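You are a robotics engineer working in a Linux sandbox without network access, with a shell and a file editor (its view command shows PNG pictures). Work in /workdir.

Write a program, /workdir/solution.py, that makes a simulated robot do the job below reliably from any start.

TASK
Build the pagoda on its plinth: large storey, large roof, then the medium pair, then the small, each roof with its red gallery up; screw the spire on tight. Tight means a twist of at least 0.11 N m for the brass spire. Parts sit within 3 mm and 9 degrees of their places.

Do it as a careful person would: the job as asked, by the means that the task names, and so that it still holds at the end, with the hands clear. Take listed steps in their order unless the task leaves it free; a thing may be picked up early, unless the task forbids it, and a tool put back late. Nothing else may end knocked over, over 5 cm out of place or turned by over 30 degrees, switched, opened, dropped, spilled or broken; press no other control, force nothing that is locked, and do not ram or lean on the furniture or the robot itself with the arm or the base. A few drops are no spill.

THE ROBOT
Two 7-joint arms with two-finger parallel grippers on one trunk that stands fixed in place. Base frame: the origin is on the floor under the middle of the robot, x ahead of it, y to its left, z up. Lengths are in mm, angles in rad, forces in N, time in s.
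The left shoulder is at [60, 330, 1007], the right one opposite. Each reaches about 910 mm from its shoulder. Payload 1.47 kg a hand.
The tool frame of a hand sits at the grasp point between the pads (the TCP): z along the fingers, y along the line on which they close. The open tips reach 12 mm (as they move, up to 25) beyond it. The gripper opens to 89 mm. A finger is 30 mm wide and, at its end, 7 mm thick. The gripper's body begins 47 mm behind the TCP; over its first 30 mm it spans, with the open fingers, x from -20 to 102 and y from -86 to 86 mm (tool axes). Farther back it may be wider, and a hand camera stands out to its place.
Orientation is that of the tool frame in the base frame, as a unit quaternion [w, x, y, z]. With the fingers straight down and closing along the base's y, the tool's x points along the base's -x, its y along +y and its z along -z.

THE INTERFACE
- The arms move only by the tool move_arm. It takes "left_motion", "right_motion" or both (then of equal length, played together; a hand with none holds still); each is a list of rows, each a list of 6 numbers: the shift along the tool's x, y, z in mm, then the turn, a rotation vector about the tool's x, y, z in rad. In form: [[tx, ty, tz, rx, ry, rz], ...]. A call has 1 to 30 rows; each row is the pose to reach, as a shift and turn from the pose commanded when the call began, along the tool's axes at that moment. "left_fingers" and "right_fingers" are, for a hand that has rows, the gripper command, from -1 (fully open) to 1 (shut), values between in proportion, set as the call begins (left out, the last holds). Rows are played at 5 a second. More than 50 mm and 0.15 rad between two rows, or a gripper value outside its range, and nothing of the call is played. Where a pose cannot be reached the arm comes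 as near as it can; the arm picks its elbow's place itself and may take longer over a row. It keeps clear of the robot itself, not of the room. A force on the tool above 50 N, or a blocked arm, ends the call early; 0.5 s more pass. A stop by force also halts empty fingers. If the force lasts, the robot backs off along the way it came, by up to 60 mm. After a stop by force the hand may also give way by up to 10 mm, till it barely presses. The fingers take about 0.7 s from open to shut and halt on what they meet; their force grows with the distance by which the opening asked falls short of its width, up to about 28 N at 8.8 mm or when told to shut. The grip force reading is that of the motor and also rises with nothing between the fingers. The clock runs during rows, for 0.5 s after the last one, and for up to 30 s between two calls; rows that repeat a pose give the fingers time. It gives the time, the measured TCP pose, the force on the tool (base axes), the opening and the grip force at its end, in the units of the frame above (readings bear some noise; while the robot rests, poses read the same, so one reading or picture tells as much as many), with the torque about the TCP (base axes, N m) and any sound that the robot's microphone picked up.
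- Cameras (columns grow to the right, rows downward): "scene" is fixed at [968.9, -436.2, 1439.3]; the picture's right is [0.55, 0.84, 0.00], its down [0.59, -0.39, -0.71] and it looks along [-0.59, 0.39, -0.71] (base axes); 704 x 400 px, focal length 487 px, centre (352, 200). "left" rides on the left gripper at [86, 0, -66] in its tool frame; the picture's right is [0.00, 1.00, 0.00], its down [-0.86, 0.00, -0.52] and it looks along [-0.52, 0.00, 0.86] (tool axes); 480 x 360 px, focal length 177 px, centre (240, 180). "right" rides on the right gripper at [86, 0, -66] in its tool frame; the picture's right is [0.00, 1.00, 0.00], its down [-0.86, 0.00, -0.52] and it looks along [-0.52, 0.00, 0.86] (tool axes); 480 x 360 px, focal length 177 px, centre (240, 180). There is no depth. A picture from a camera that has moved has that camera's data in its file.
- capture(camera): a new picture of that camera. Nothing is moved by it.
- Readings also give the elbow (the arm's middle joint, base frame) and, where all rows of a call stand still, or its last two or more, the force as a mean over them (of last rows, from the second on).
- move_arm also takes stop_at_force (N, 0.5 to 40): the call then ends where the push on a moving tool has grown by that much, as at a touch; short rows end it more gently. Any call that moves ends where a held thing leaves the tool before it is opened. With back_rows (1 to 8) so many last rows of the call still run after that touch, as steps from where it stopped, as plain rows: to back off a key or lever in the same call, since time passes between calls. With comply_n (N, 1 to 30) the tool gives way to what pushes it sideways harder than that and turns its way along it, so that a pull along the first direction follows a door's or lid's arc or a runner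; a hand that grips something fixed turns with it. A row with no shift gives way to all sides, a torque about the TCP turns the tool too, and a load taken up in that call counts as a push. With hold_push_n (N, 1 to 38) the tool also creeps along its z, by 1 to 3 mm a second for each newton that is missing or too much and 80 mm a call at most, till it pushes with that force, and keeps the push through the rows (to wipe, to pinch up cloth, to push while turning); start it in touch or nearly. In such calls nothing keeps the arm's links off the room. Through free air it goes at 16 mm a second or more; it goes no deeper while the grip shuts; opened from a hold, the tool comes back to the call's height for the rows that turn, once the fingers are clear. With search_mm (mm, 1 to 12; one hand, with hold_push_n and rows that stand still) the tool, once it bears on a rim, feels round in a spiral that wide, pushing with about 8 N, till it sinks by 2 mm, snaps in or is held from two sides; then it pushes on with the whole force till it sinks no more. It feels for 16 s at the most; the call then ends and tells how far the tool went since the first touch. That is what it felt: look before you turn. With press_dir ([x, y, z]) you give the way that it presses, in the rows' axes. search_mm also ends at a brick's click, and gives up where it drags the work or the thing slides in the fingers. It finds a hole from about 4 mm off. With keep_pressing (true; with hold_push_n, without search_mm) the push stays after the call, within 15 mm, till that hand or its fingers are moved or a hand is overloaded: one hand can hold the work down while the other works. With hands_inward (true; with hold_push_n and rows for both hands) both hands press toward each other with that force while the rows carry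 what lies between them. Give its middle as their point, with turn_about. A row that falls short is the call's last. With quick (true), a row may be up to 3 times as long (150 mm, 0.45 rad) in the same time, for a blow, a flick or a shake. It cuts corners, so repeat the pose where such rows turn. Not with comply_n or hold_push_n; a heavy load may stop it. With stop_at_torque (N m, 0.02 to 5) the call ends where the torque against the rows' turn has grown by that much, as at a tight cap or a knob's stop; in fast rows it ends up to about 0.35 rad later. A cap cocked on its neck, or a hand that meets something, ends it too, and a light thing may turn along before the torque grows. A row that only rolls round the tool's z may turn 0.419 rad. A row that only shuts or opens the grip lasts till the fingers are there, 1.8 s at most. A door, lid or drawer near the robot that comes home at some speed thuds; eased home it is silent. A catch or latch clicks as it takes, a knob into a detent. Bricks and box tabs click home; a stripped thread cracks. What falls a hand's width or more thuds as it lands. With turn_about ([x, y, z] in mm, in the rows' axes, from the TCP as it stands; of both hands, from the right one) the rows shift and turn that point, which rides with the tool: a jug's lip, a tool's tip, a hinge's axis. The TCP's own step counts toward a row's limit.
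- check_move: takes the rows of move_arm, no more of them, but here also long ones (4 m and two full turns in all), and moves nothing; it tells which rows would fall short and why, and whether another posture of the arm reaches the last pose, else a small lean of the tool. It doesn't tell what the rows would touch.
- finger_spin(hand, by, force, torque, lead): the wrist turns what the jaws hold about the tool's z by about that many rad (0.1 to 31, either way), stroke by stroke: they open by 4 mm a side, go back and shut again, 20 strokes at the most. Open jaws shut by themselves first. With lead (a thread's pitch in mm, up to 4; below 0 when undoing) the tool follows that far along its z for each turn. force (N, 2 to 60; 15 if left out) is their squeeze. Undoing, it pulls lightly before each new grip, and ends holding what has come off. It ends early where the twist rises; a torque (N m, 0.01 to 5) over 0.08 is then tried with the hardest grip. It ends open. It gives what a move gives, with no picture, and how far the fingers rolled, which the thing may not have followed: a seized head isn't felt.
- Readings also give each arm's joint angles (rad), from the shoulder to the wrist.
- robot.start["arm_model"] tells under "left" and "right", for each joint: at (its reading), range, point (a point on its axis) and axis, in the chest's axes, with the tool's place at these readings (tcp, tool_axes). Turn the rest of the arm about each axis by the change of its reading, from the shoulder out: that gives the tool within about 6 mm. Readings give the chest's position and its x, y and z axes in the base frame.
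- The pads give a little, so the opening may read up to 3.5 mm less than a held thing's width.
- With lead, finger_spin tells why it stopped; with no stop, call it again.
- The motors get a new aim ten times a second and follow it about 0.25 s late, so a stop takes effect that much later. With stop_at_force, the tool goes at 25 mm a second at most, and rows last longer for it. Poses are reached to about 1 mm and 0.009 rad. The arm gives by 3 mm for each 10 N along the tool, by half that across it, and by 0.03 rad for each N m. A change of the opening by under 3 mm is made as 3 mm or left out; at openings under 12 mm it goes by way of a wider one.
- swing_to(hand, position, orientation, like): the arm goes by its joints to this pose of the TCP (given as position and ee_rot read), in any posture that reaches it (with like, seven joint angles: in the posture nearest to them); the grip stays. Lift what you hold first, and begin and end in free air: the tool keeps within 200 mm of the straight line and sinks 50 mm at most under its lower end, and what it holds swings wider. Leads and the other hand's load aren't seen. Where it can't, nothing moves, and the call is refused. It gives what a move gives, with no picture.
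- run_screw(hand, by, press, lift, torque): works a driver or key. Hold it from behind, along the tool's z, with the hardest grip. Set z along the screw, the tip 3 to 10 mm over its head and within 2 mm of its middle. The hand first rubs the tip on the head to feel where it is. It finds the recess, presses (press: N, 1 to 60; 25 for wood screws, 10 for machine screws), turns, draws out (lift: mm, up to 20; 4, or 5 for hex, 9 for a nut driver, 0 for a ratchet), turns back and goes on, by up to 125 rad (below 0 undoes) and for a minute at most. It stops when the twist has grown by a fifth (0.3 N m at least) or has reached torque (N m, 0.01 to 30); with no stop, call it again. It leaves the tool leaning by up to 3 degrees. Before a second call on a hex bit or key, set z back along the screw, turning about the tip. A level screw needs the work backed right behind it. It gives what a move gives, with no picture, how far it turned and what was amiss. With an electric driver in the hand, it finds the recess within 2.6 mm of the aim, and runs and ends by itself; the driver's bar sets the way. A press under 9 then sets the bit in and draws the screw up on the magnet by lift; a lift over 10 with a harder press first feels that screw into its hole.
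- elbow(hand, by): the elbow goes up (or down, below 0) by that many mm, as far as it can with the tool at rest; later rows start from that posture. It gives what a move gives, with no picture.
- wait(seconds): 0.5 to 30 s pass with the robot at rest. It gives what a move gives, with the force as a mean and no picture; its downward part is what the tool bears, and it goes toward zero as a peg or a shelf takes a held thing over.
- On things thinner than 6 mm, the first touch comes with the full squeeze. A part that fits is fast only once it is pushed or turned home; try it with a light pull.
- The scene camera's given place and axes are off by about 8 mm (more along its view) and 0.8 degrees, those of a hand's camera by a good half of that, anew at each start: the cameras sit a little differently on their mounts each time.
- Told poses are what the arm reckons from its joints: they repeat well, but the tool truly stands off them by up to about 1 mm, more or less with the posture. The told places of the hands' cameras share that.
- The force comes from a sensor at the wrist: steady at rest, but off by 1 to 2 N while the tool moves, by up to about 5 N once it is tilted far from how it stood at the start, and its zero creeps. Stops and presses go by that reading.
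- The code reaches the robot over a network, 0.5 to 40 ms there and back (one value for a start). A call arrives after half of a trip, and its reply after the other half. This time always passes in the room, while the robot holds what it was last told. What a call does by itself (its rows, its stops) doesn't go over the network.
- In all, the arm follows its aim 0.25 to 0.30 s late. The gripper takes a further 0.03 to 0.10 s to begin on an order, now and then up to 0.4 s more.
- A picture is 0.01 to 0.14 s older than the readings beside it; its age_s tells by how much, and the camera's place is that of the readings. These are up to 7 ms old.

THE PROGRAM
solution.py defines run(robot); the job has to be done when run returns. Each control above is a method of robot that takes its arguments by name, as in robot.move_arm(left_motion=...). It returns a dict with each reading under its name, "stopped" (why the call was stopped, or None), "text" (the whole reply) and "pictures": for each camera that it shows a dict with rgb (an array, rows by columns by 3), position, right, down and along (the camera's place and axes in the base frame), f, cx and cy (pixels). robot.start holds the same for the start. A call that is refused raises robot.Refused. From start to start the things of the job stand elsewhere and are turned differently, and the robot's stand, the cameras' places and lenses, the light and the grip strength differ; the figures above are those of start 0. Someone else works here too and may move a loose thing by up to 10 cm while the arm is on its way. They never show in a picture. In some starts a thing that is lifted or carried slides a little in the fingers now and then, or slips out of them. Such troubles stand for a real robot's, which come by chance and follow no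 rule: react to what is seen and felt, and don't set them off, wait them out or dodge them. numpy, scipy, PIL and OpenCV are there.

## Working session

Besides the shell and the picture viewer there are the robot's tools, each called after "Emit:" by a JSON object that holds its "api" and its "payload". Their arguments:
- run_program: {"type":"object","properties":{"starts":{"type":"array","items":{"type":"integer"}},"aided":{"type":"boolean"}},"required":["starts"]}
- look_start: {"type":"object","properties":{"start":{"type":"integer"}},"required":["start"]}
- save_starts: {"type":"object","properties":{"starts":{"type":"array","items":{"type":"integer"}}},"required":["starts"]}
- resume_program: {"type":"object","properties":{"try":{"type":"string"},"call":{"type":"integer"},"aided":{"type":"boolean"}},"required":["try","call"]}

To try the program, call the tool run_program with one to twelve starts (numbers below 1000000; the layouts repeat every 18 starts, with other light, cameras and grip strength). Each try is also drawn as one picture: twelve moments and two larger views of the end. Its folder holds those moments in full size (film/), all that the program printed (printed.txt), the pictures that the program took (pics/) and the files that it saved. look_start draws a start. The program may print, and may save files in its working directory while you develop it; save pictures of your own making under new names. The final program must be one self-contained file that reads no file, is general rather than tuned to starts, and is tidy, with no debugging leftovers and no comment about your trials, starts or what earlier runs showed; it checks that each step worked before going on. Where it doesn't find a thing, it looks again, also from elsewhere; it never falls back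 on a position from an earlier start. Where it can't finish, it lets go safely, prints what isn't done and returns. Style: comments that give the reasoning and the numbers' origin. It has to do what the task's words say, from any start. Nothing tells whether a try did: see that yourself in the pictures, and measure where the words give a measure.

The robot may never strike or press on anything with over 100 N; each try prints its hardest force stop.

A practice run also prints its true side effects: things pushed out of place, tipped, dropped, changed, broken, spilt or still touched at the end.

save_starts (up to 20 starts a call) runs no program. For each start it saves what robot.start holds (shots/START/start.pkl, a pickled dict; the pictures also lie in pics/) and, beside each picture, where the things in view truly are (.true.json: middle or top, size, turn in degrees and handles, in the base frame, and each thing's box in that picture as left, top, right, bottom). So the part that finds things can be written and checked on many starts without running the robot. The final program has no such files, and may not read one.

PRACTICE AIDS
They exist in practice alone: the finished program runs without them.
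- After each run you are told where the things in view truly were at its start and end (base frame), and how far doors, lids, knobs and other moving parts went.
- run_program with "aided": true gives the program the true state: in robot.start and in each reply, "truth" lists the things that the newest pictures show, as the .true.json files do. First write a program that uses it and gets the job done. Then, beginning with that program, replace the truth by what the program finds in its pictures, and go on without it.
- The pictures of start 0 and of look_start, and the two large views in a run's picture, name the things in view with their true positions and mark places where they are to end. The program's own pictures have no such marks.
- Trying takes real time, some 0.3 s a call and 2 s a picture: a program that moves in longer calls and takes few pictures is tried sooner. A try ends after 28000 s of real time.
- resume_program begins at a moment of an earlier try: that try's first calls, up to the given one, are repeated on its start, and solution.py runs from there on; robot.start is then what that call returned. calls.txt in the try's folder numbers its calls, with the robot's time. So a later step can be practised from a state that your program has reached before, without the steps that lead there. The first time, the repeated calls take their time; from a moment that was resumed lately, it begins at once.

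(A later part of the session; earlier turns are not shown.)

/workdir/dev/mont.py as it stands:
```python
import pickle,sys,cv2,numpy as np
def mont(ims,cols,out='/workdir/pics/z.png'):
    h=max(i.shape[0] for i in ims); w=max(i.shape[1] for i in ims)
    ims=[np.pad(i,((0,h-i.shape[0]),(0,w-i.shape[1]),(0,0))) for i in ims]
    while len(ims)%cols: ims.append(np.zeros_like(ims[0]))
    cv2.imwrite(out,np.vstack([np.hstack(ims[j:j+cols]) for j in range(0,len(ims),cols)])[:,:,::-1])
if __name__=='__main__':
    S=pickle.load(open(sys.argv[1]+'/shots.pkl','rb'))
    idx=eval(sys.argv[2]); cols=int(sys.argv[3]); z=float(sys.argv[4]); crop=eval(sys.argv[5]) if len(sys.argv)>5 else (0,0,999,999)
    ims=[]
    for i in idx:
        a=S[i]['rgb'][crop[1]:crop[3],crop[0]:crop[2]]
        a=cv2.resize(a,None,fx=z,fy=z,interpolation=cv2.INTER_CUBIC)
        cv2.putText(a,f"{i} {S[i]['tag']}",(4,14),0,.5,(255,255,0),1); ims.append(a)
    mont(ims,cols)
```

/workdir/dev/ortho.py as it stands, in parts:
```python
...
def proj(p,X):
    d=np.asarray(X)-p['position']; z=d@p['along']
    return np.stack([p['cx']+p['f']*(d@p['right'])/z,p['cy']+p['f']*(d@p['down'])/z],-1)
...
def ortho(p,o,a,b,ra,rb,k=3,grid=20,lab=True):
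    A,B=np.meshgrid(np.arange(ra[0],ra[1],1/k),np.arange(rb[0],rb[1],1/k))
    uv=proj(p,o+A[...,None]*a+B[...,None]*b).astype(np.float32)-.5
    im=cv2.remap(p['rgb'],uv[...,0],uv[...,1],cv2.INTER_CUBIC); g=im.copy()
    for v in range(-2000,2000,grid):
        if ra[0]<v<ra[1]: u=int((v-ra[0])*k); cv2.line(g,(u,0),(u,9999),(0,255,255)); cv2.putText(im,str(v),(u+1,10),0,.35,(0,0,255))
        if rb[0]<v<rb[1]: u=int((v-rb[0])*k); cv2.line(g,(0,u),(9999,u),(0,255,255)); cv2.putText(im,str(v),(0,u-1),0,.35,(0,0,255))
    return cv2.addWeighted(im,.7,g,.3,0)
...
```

View /workdir/pics/z.png

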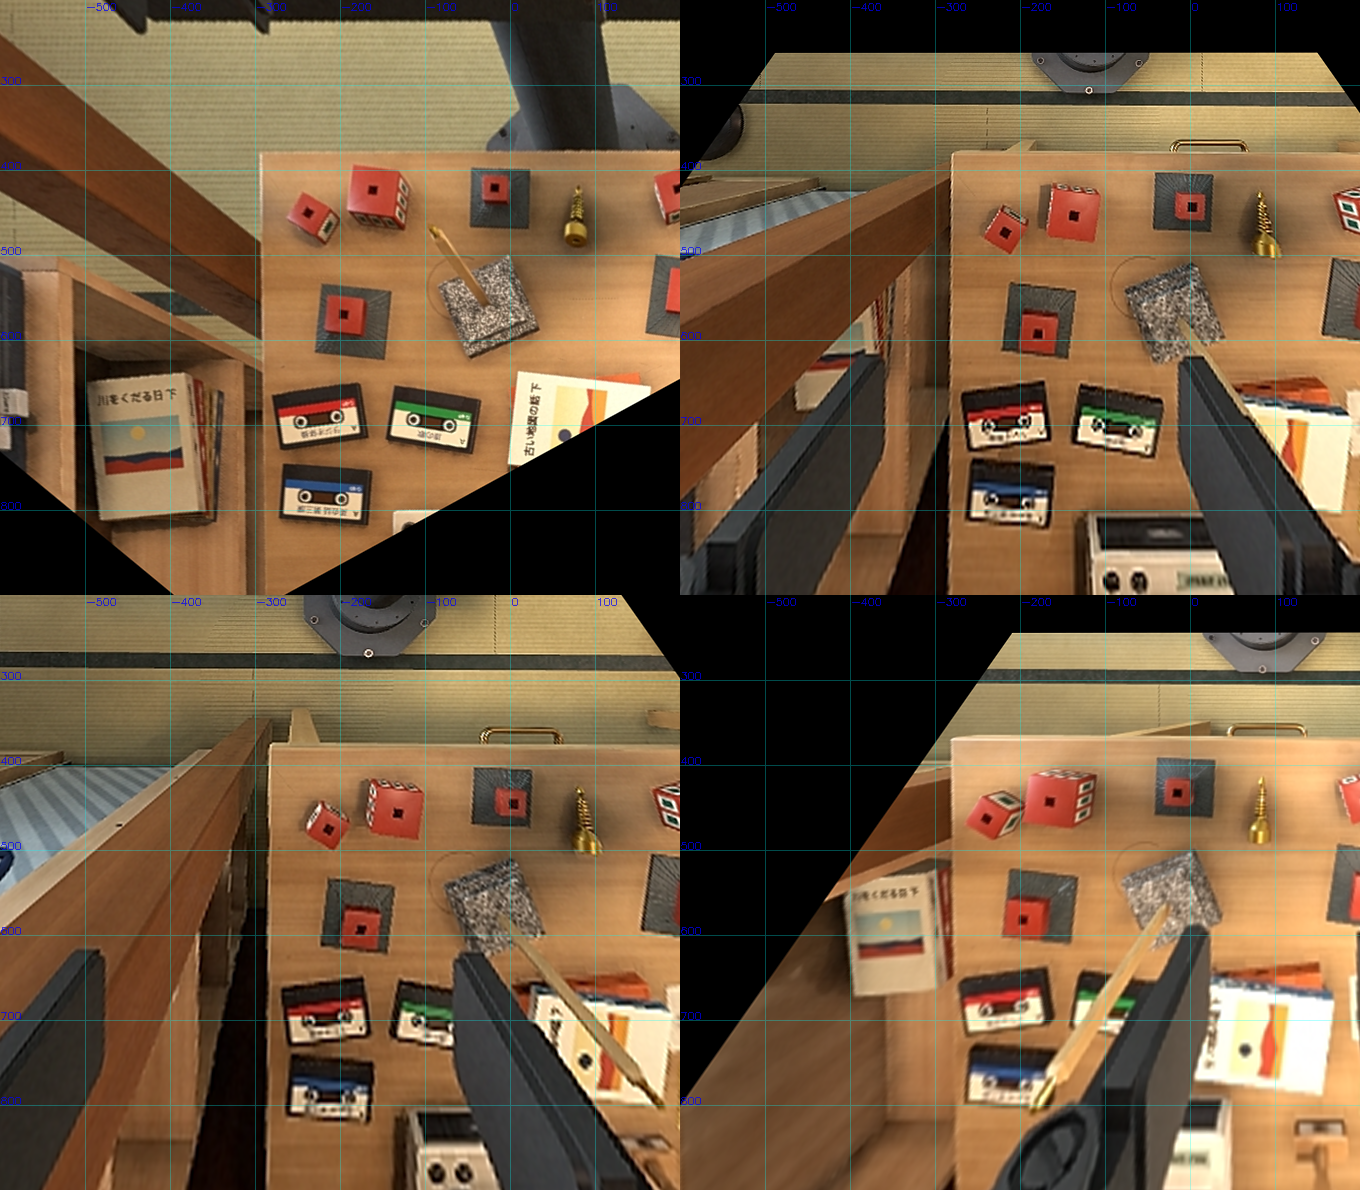

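View /workdir/runs/003_start8/film.png

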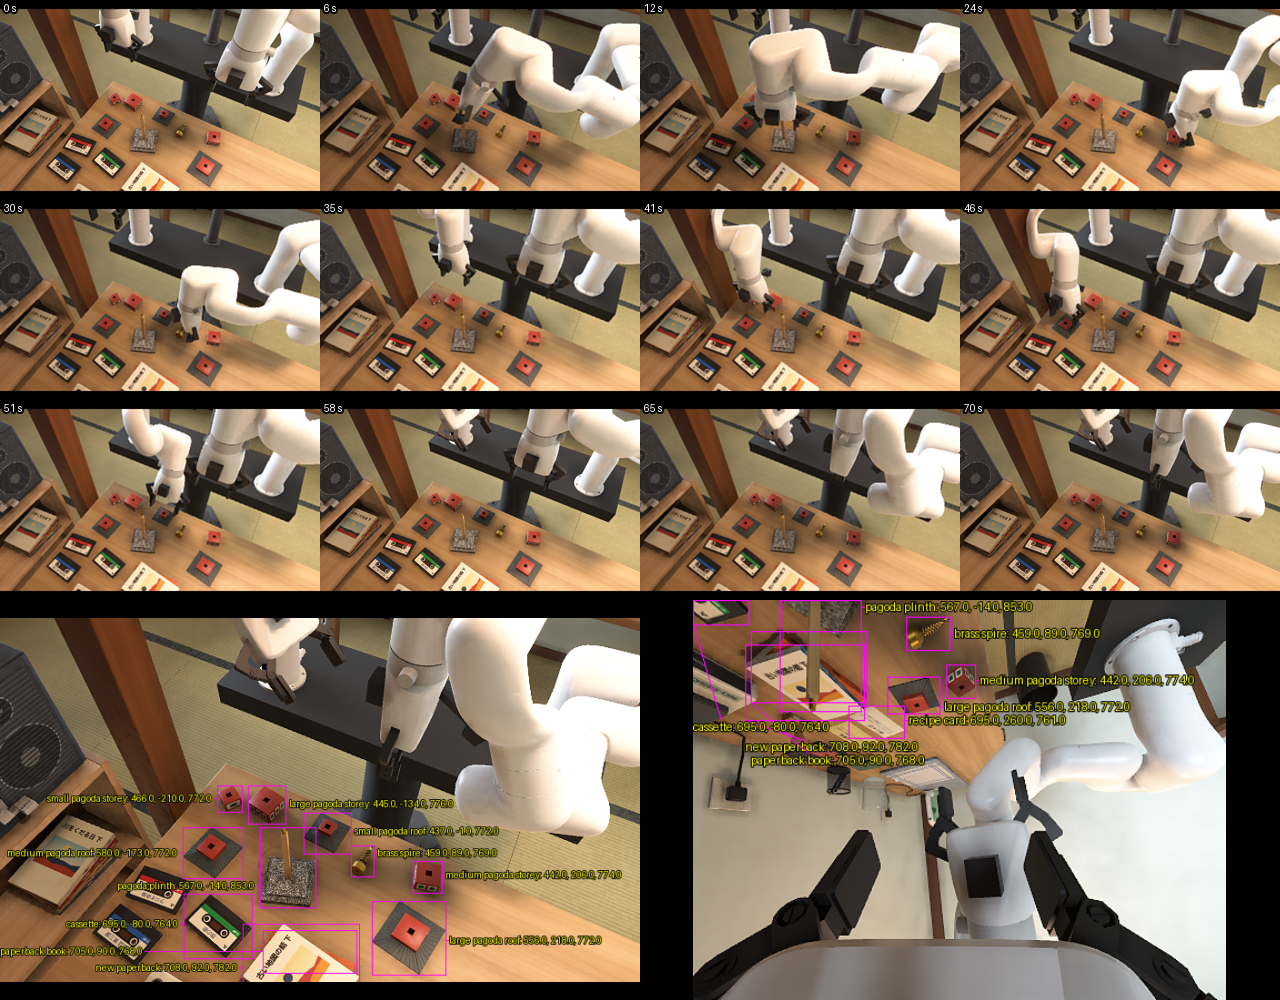

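```bash
cd /workdir
cat > dev/vis0.py <<'E'
import numpy as np, cv2, math
from scipy.spatial.transform import Rotation as Rot
from scipy.optimize import least_squares
def rot(w): return cv2.Rodrigues(np.asarray(w,float))[0]
def Rz(a): return rot([0,0,a])
class View:
    def __init__(s,p,mount):
        s.rgb=p['rgb']; s.img=p['rgb'].astype(np.float32); s.f=p['f']; s.c=np.array([p['cx'],p['cy']])-.5
        s.C0=np.array(p['position'],float); s.R0=np.array([p['right'],p['down'],p['along']]).T; s.mount=mount
    def pose(s,m=None):
        m=s.mount if m is None else m
        return s.C0+s.R0@m[:3], s.R0@rot(m[3:6])
    def proj(s,X,m=None):
        m=s.mount if m is None else m
        C,R=s.pose(m); d=(X-C)@R; u=d[...,:2]/np.maximum(d[...,2:],1)
        if len(m)>6: u=u*(1+m[6]+m[7]*(u*u).sum(-1,keepdims=True))
        return s.c+s.f*u
def frustum(w0,z0,w1,z1):
    N=[[0,0,-1],[0,0,1]];D=[-z0,z1]
    n=np.array([z1-z0,0,(w0-w1)/2]);n/=np.linalg.norm(n)
    for k in range(4): N.append(Rz(k*np.pi/2)@n);D.append(n@[w0/2,0,z0])
    return np.array(N,float),np.array(D,float)
def hidden(P,C,solid,shrink=.15):
    N,D=solid; a=P@N.T-(D-shrink); b=(C-P)@N.T
    with np.errstate(all='ignore'): t=-a/b
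    lo=np.where(b<0,t,0).max(1); hi=np.where(b>0,t,1).min(1)
    return (np.maximum(lo,0)<np.minimum(hi,1))
def ring(w,z): return [([w/2,-w/2,z],[w/2,w/2,z])]
def corner(w0,z0,w1,z1): return [([w0/2,w0/2,z0],[w1/2,w1/2,z1])]
def samples(E,n=12):
    E=np.array(E,float); E=np.concatenate([E@Rz(k*np.pi/2).T for k in range(4)])
    t=np.linspace(.12,.88,n)[None,:,None]; d=E[:,1]-E[:,0]
    return (E[:,:1]+t*d[:,None]).reshape(-1,3),np.repeat(d/np.linalg.norm(d,axis=1,keepdims=True),n,0)
def find(v,X,T,L):
    uv=v.proj(X); t=v.proj(X+.5*T)-uv; t/=np.linalg.norm(t,axis=1,keepdims=True)+1e-9; n=t[:,::-1]*[1,-1]
    s=np.arange(-L-1,L+1.01,.25)
    prof=0
    for k in(-1,0,1):
        q=(uv[:,None]+s[None,:,None]*n[:,None]+k*t[:,None]).astype(np.float32)
        prof=prof+cv2.remap(v.img,q[...,0],q[...,1],cv2.INTER_CUBIC,borderMode=cv2.BORDER_REPLICATE)/3
    g=np.linalg.norm(prof[:,6:]-prof[:,:-6],axis=2); s=s[3:-3]
    pk=(g[:,1:-1]>=g[:,2:])&(g[:,1:-1]>g[:,:-2])
    sc=np.where(pk,g[:,1:-1]*np.exp(-.5*(s[1:-1]/(.7*L))**2),0); i=sc.argmax(1)+1; r=np.arange(len(i))
    a,b,c=g[r,i-1],g[r,i],g[r,i+1]
    off=s[i]+.25*.5*(a-c)/np.minimum(a-2*b+c,-1e-6)
    h,w=v.img.shape[:2]
    ok=(sc.max(1)>0)&(b>20)&(uv>4).all(1)&(uv<[w-5,h-5]).all(1)
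    return uv+off[:,None]*n,n,ok
E
cat > dev/dims.py <<'E'
import sys; sys.path.insert(0,'dev')
from vis0 import *; import pickle
from mont import mont
from ortho import pose
S=pickle.load(open('runs/003_start8/shots.pkl','rb'))
T=S[0]['truth']
def storey(d):
    w,h,o=d; return ring(w,0)+ring(w,h)+corner(w,0,w,h)+ring(o,h),[frustum(w,0,w,h)]
def roof(d):
    w,e,g,z,h,o=d; return ring(w,0)+ring(w,e)+ring(g,z)+ring(g,h)+corner(g,z,g,h)+ring(o,h),[frustum(w,0,w,e),frustum(w,e,g-8,z-2),frustum(g,z,g,h)]
def plinth(d):
    w,a,u,b,p,c,q,e=d; return ring(w,0)+ring(w,a)+corner(w,0,w,a)+corner(p,b,p,c)+corner(p,130,p,c)+corner(p,c,q,e),[frustum(w,0,w,a),frustum(u,a,u,b),frustum(p,b,p,c),frustum(p,c,q,e),frustum(6,e,6,185)]
M={'large pagoda storey':(storey,[52,32,11]),'medium pagoda storey':(storey,[44,28,11]),'small pagoda storey':(storey,[36,25,11]),
'large pagoda roof':(roof,[92,2,48,13,23,11]),'medium pagoda roof':(roof,[80,2,40,13,23,11]),'small pagoda roof':(roof,[68,2,28,13,23,11]),'pagoda plinth':(plinth,[88,14,70,22,9.5,168,6,174])}
names=list(M); x0=[0.]*16; sl={}
for n in names:
    sl[n]=slice(len(x0),len(x0)+3+len(M[n][1])); x0+=T[n]['centre'][:2]+[math.radians(T[n]['yaw'])]+M[n][1]
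idx=[i for i in range(1,24)]
o=len(x0); x0+=[0.]*(3*len(idx)); x0=np.array(x0,float); x=x0.copy()
sig=np.ones(len(x))*5; sig[[3,4,5,11,12,13]]=.01; sig[[6,7,14,15]]=.01; sig[o:]=.3
for n in names: sig[sl[n].start:sl[n].start+2]=.5
V=[View(S[i],None) for i in idx]
def mnt(x,j):
    m=(x[:8] if S[idx[j]]['cam']=='left' else x[8:16]).copy(); m[:3]+=x[o+3*j:o+3*j+3]; return m
def world(x,n):
    q=x[sl[n]]; E,sol=M[n][0](q[3:]); P,Tn=samples(E); R=Rz(q[2]); p=np.array([q[0],q[1],760]); return P,P@R.T+p,Tn@R.T,sol,R,p
for L in (10,8,6,4,3,2,1.5,1.5):
    obs=[]; W={n:world(x,n) for n in names}
    for j,v in enumerate(V):
        v.mount=mnt(x,j); C,Rc=v.pose()
        for n in names:
            P,X,Tn,sol,R,p=W[n]; d=(X-C)@Rc
            vis=(np.linalg.norm(d,axis=1)<(300 if 'plinth' in n else 230))&(d[:,2]>20)&(v.proj(X)[:,1]<205)
            for m in names:
                for s in W[m][3]: vis&=~hidden((X-W[m][5])@W[m][4],(C-W[m][5])@W[m][4],s)
            if vis.sum()<10: continue
            q,nn,ok=find(v,X[vis],Tn[vis],L); k=np.where(vis)[0][ok]
            if len(k): obs.append((j,n,k,q[ok],nn[ok]))
    def res(x):
        W={n:world(x,n)[1] for n in names}
        return np.concatenate([((V[j].proj(W[n][k],mnt(x,j))-q)*nn).sum(1) for j,n,k,q,nn in obs]+[(x-x0)/sig*(.5 if L<5 else np.where(sig==5,50,3))])
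    for it in range(3):
        r=res(x); J=np.array([(res(x+1e-5*e)-r)/1e-5 for e in np.eye(len(x))]).T
        dx=np.zeros(len(x))
        for _ in range(8):
            w=1/(1+((r+J@dx)/(L/5))**2); w[-len(x):]=1
            dx=-np.linalg.solve((J.T*w)@J,(J.T*w)@r)
        x=x+dx
    r=res(x)[:-len(x)]; print(L,len(r),np.median(abs(r)))
np.set_printoptions(precision=3,suppress=True)
print(x[:8],x[8:16]); print(x[o:].reshape(-1,3).std(0))
for n in names: q=x[sl[n]].copy(); q[:3]-=x0[sl[n]][:3]; print(n,q)
pickle.dump(([mnt(x,j) for j in range(len(V))],{n:x[sl[n]] for n in names}),open('dev/cal8.pkl','wb'))
ims=[]
for j in (2,4,8,11,15,21):
    im=cv2.resize(V[j].rgb,None,fx=3,fy=3,interpolation=cv2.INTER_CUBIC)
    for jj,n,k,q,nn in obs:
        if jj==j:
            for u in V[j].proj(world(x,n)[1][k],mnt(x,j)): cv2.circle(im,tuple(np.round(u*3+1).astype(int)),1,(0,255,0),-1)
    ims.append(im[150:680,480:960])
mont(ims,3)
E
time python3 dev/dims.py
```

```text
10 4435 2.768964965134311
8 4987 1.2563394166270083
6 5075 0.8486537919387115
4 4843 0.3144585934068156
3 5072 0.2612207160085649
2 4987 0.23020181872269246
1.5 4913 0.21104882448408985
1.5 4920 0.20655917517237637
[ 5.576 -0.205 -0.28  -0.021 -0.002  0.007 -0.008 -0.008] [ 5.354  4.911 -4.771  0.009  0.001 -0.007 -0.004  0.001]
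[0.498 0.516 0.351]
large pagoda storey [-0.398 -0.109  0.006 51.546 31.677 10.536]
medium pagoda storey [-0.785  1.701 -0.04  43.404 28.358 10.502]
small pagoda storey [-0.157  0.335 -0.006 35.582 24.676 10.532]
large pagoda roof [ 1.561 -0.143 -0.017 93.799 -0.013 50.198 13.608 22.03  10.526]
medium pagoda roof [-0.056  0.639  0.011 81.678  0.038 40.187 11.295 21.539 10.591]
small pagoda roof [ 0.114  0.135 -0.005 69.386  0.107 27.788 11.538 22.194 10.492]
pagoda plinth [ -0.716  -0.142  -0.003  84.008  11.497  70.     21.893  10.999 160.849
   2.349 170.73 ]
real	0m14.722s
user	0m17.792s
sys	0m0.224s
```

View /workdir/pics/z.png

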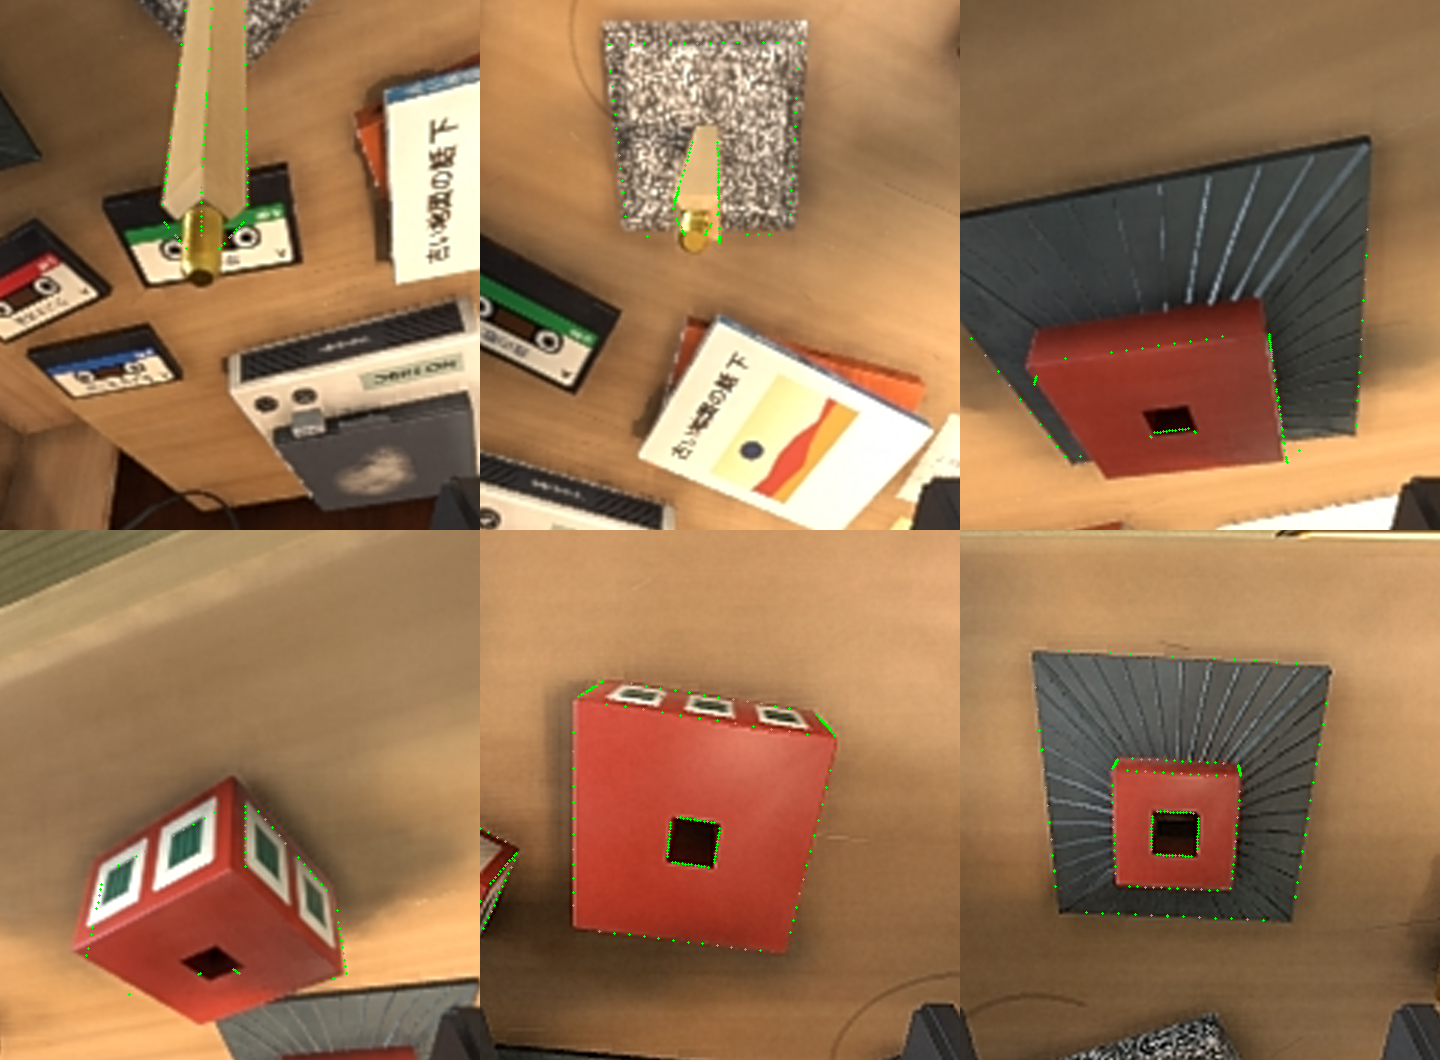

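```bash
cd /workdir && python3 - <<'E'
s=open('dev/dims.py').read()
s=s.replace("for L in (10,8,6,4,3,2,1.5,1.5):","""def holes(rgb):
    a=np.log(cv2.GaussianBlur(rgb.astype(np.float32),(0,0),.7)+8); red=((a[...,0]-2*a[...,1]+a[...,2]>.35)&(rgb[...,0]>80)).astype(np.uint8)
    n,lab,st,c=cv2.connectedComponentsWithStats(1-red,connectivity=4)
    return np.array([c[i] for i in range(1,n) if 10<st[i,4]<900 and rgb[lab==i][:,1].mean()<50]).reshape(-1,2)
for cam,a in(('left',0),('right',8)):
    pr=[]
    for j,v in enumerate(V):
        if S[idx[j]]['cam']!=cam: continue
        H=holes(v.rgb)
        for n in names[:6]:
            X=np.r_[T[n]['centre'][:2],T[n]['foot_top_z'][1]]; u=v.proj(X,np.zeros(6))
            if len(H) and np.linalg.norm(H-u,axis=1).min()<22: pr.append((v,X,H[np.linalg.norm(H-u,axis=1).argmin()]))
    r=least_squares(lambda m:np.concatenate([v.proj(X,m)-u for v,X,u in pr]),np.zeros(6),loss='soft_l1'); print(len(pr),r.x.round(3),np.median(abs(r.fun))); x[a:a+6]=r.x; x0[a:a+6]=r.x
for L in (5,4,3,2,1.5,1.5):""").replace("[92,2,48,13,23,11]","[92,2,48,13,23,10.5]")
open('dev/dims.py','w').write(s)
E
python3 dev/dims.py
cat > dev/t.py <<'E'
import sys; sys.path.insert(0,'dev')
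from ortho import *; from vis0 import View
S=pickle.load(open('runs/003_start8/shots.pkl','rb')); Ms,Q=pickle.load(open('dev/cal8.pkl','rb'))
def cal(i):
    C,R=View(S[i],Ms[i-1]).pose(); return dict(S[i],position=C,right=R[:,0],down=R[:,1],along=R[:,2],f=S[i]['f']*(1+Ms[i-1][6]))
q=Q['pagoda plinth']; o=np.r_[q[:2],760]; R=Rz(q[2]); e=np.eye(3)
ims=[ortho(cal(4),o,R[:,0],e[2],(-12,12),(155,192),k=16,grid=5),ortho(cal(3),o,Rz(q[2]-np.pi/4)[:,0],e[2],(-12,12),(155,192),k=16,grid=5)]
ax=np.array([math.cos(math.radians(-182)),math.sin(math.radians(-182)),0])*math.sin(math.radians(99))+e[2]*math.cos(math.radians(99))
ims.append(ortho(cal(13),np.array([459,89,767.3])-35*ax,np.cross(e[2],ax),ax,(-20,20),(-8,77),k=7,grid=5))
mont(ims,3)
E
python3 dev/t.py
```

```text
24 [ 5.329e+00  5.494e+00  1.860e+00 -1.500e-02  2.000e-03 -4.000e-03] 0.43572362609469906
23 [ 4.999e+00  5.245e+00 -6.021e+00  7.000e-03  3.000e-03 -4.000e-03] 0.28948638678561167
5 6187 0.35102847361945283
4 6181 0.25336959888076444
3 6331 0.2239204716074636
2 6394 0.21041699098810024
1.5 6332 0.1948556088467973
1.5 6318 0.1960115185451129
[ 4.984  6.043  2.135 -0.006  0.003 -0.002  0.003  0.002] [ 4.997  4.598 -4.853  0.009 -0.    -0.007 -0.002  0.001]
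[0.268 0.241 0.216]
large pagoda storey [-0.631 -0.477  0.006 51.448 31.623 10.516]
medium pagoda storey [-0.016  0.049 -0.004 43.5   27.86  10.448]
small pagoda storey [-0.393  0.085 -0.006 35.529 24.644 10.509]
large pagoda roof [-0.15  -0.653 -0.009 93.288  0.091 48.18  11.523 21.856 10.413]
medium pagoda roof [-0.564  0.254  0.011 81.403 -0.018 40.053 11.204 21.411 10.556]
small pagoda roof [-0.118 -0.536 -0.004 69.213  0.061 27.704 11.466 22.051 10.451]
pagoda plinth [ -0.743   0.471  -0.     87.143   9.813  70.     22.035  10.087 167.787
   4.743 173.004]
```

View /workdir/pics/z.png

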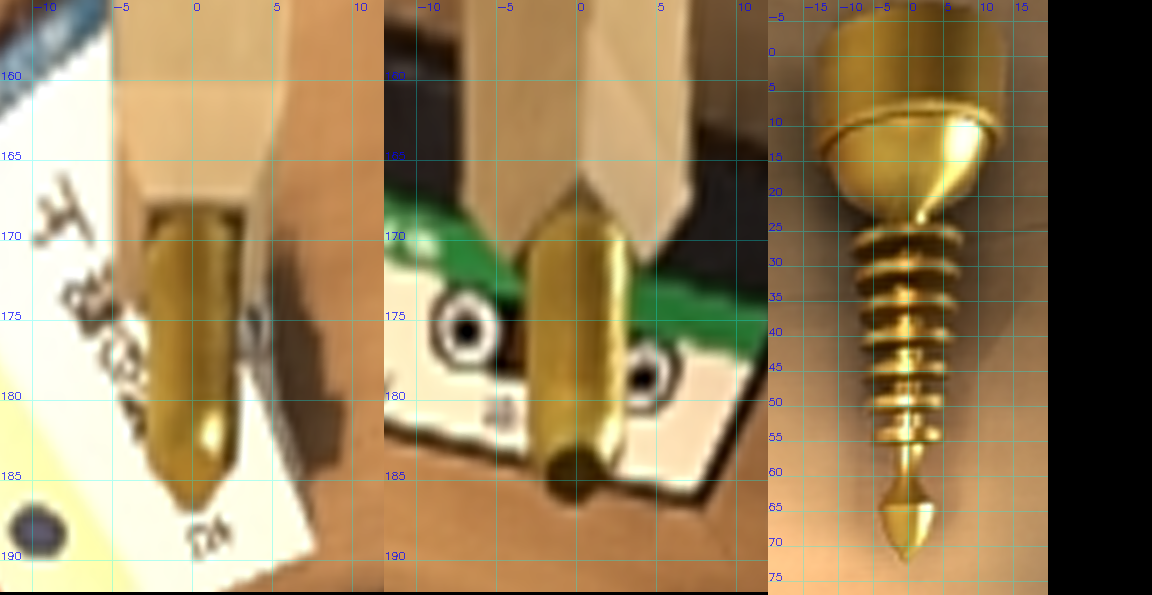

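```bash
cd /workdir
cat > dev/t.py <<'E'
import sys; sys.path.insert(0,'dev')
from ortho import *; from vis0 import rot
np.set_printoptions(precision=2,suppress=True,linewidth=200)
S=pickle.load(open('runs/003_start8/shots.pkl','rb')); st=pickle.load(open('shots/8/start.pkl','rb'))
def fk(h,q):
    m=st['arm_model'][h]; R=np.eye(3); t=np.array(st['chest position']); P=[];A=[]
    for i in range(7):
        p=np.array(m['point'][i]); a=np.array(m['axis'][i]); P.append(R@p+t);A.append(R@a)
        Q=rot(a*(q[i]-m['at'][i])); t=t+R@(p-Q@p); R=R@Q
    return R@m['tcp']+t,R@np.array(m['tool_axes']).T,np.array(P),np.array(A)
def follow(h,q,p1,R1):
    p0,R0,_,_=fk(h,q); w=Rot.from_matrix(R0.T@R1).as_rotvec(); q=np.array(q)
    for s in list(np.linspace(0,1,60))+[1]*3:
        p,R,P,A=fk(h,q); J=np.vstack([np.cross(A,p-P).T/1000,A.T])
        e=np.r_[(p0+s*(p1-p0)-p)/1000,Rot.from_matrix(R0@rot(w*s)@R.T).as_rotvec()]
        q=q+J.T@np.linalg.solve(J@J.T+1e-5*np.eye(6),e)
    return q
for a,b in zip(S[:23],S[1:24]):
    h=a['cam']
    if h==b['cam']:
        q=follow(h,a['st'][h+'_joint angles'],*pose(b['st'],h)); qt=np.array(b['st'][h+'_joint angles'])
        print(h[0],qt,q-qt,(fk(h,q)[2][3]-b['st'][h+'_elbow']).round(),(fk(h,qt)[0]-b['st'][h+'_position']).round(1))
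E
python3 dev/t.py
```

```text
l [ 2.68 -1.58 -1.11  1.72 -1.55  1.59 -3.06] [-0. -0. -0.  0.  0. -0. -0.] [-0.  0. -1.] [ 0.2 -0.1 -0.1]
l [ 2.81 -1.44 -1.25  1.63 -1.76  1.61 -2.26] [ 0.01 -0.02  0.02  0.   -0.02  0.02 -0.  ] [ 1. -1. -4.] [1.  0.6 0.2]
l [ 2.92 -1.32 -1.32  1.51 -1.78  1.87 -1.52] [ 0.  0. -0.  0. -0.  0.  0.] [-0.  1.  0.] [ 0.3  0.2 -0.2]
l [ 3.06 -1.22 -1.45  1.02 -1.32  1.86 -1.77] [ 0.03 -0.13  0.22 -0.   -0.23  0.13  0.01] [  8.  -6. -25.] [-0.  -0.7 -0.4]
l [ 3.06 -1.16 -1.56  1.02 -1.22  1.8  -1.84] [ 0.01 -0.07  0.11 -0.01 -0.11  0.06  0.02] [  5.  -1. -12.] [ 0.1 -0.1  0.2]
l [ 2.32 -1.44 -1.53  1.75 -1.44  1.59 -2.21] [-0.    0.06 -0.05  0.    0.05 -0.06 -0.01] [-2. -2. 15.] [-0.2 -0.2 -0.2]
l [ 2.2  -1.46 -1.49  1.96 -1.44  1.6  -2.91] [ 0.   -0.01  0.01  0.   -0.01  0.01  0.  ] [ 0. -0. -3.] [ 0.3 -0.2 -0.1]
l [ 1.96 -1.56 -1.51  2.27 -1.76  1.35 -2.38] [-0.    0.01 -0.   -0.    0.   -0.01  0.  ] [-0. -0.  3.] [-0.3 -0.8  0.3]
l [ 2.1  -1.46 -1.46  2.19 -1.42  1.6  -1.99] [ 0.   -0.01  0.    0.   -0.    0.01 -0.  ] [ 0.  0. -3.] [ 0.2 -0.2  0.8]
l [ 2.01 -1.52 -1.42  2.36 -1.43  1.65 -2.69] [-0.    0.01 -0.    0.    0.01 -0.01 -0.  ] [-1. -0.  2.] [ 0.3 -0.4  0. ]
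l [ 1.76 -1.6  -1.47  2.64 -1.77  1.43 -2.22] [-0.   -0.01  0.    0.   -0.    0.01 -0.  ] [ 0.  0. -3.] [ 0.1 -0.2 -0.5]
l [ 2.39 -1.53 -1.46  2.06 -1.47  1.65 -1.83] [-0.    0.01 -0.01  0.    0.01 -0.01 -0.  ] [-0. -0.  2.] [ 0.2 -0.1  0.3]
l [ 2.38 -1.55 -1.44  2.11 -1.49  1.67 -2.57] [ 0.  0.  0. -0.  0.  0.  0.] [ 0. -0. -1.] [ 0.4 -0.1 -0.3]
l [ 2.17 -1.58 -1.48  2.44 -1.83  1.48 -2.02] [-0.   -0.01  0.    0.   -0.01  0.01 -0.  ] [ 0.  0. -4.] [ 0.4 -0.2  0. ]
r [ 2.1   0.14 -1.58  2.64 -0.17  0.2  -2.44] [ 0.01  0.08  0.04  0.    0.3   0.   -0.23] [-13.  21.  -4.] [0.5 0.5 0.2]
r [ 2.61 -0.36 -2.25  2.2  -0.42  0.76 -2.5 ] [-1.4   0.73  1.36 -0.    0.83  0.   -0.6 ] [-52. 145.   0.] [0.  0.7 0.1]
r [ 2.57 -0.04 -2.23  2.6  -0.66  0.24 -2.18] [ 0.03  0.   -0.03  0.    0.01 -0.   -0.  ] [0. 1. 1.] [0.6 0.  0.3]
r [ 2.71 -0.56 -2.27  1.83 -0.51  1.   -2.49] [ 0.01  0.01 -0.02  0.    0.02 -0.01 -0.01] [-1.  3.  1.] [0.4 0.1 0.1]
r [ 2.71 -0.42 -2.4   2.18 -0.9   0.45 -2.15] [ 0.03  0.01 -0.03  0.    0.02 -0.01 -0.01] [-1.  3.  1.] [ 0.6 -0.2  0.1]
r [ 2.91 -0.67 -2.11  1.93 -0.72  0.96 -2.  ] [ 0.09  0.08 -0.12  0.01  0.12 -0.06 -0.07] [-15.  18.  14.] [0.3 0.4 0.2]
r [ 2.82 -0.48 -2.01  2.25 -1.15  0.73 -1.51] [ 0.13  0.1  -0.15  0.01  0.11 -0.09 -0.06] [-20.  21.  12.] [-0.   0.1 -0.3]
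```

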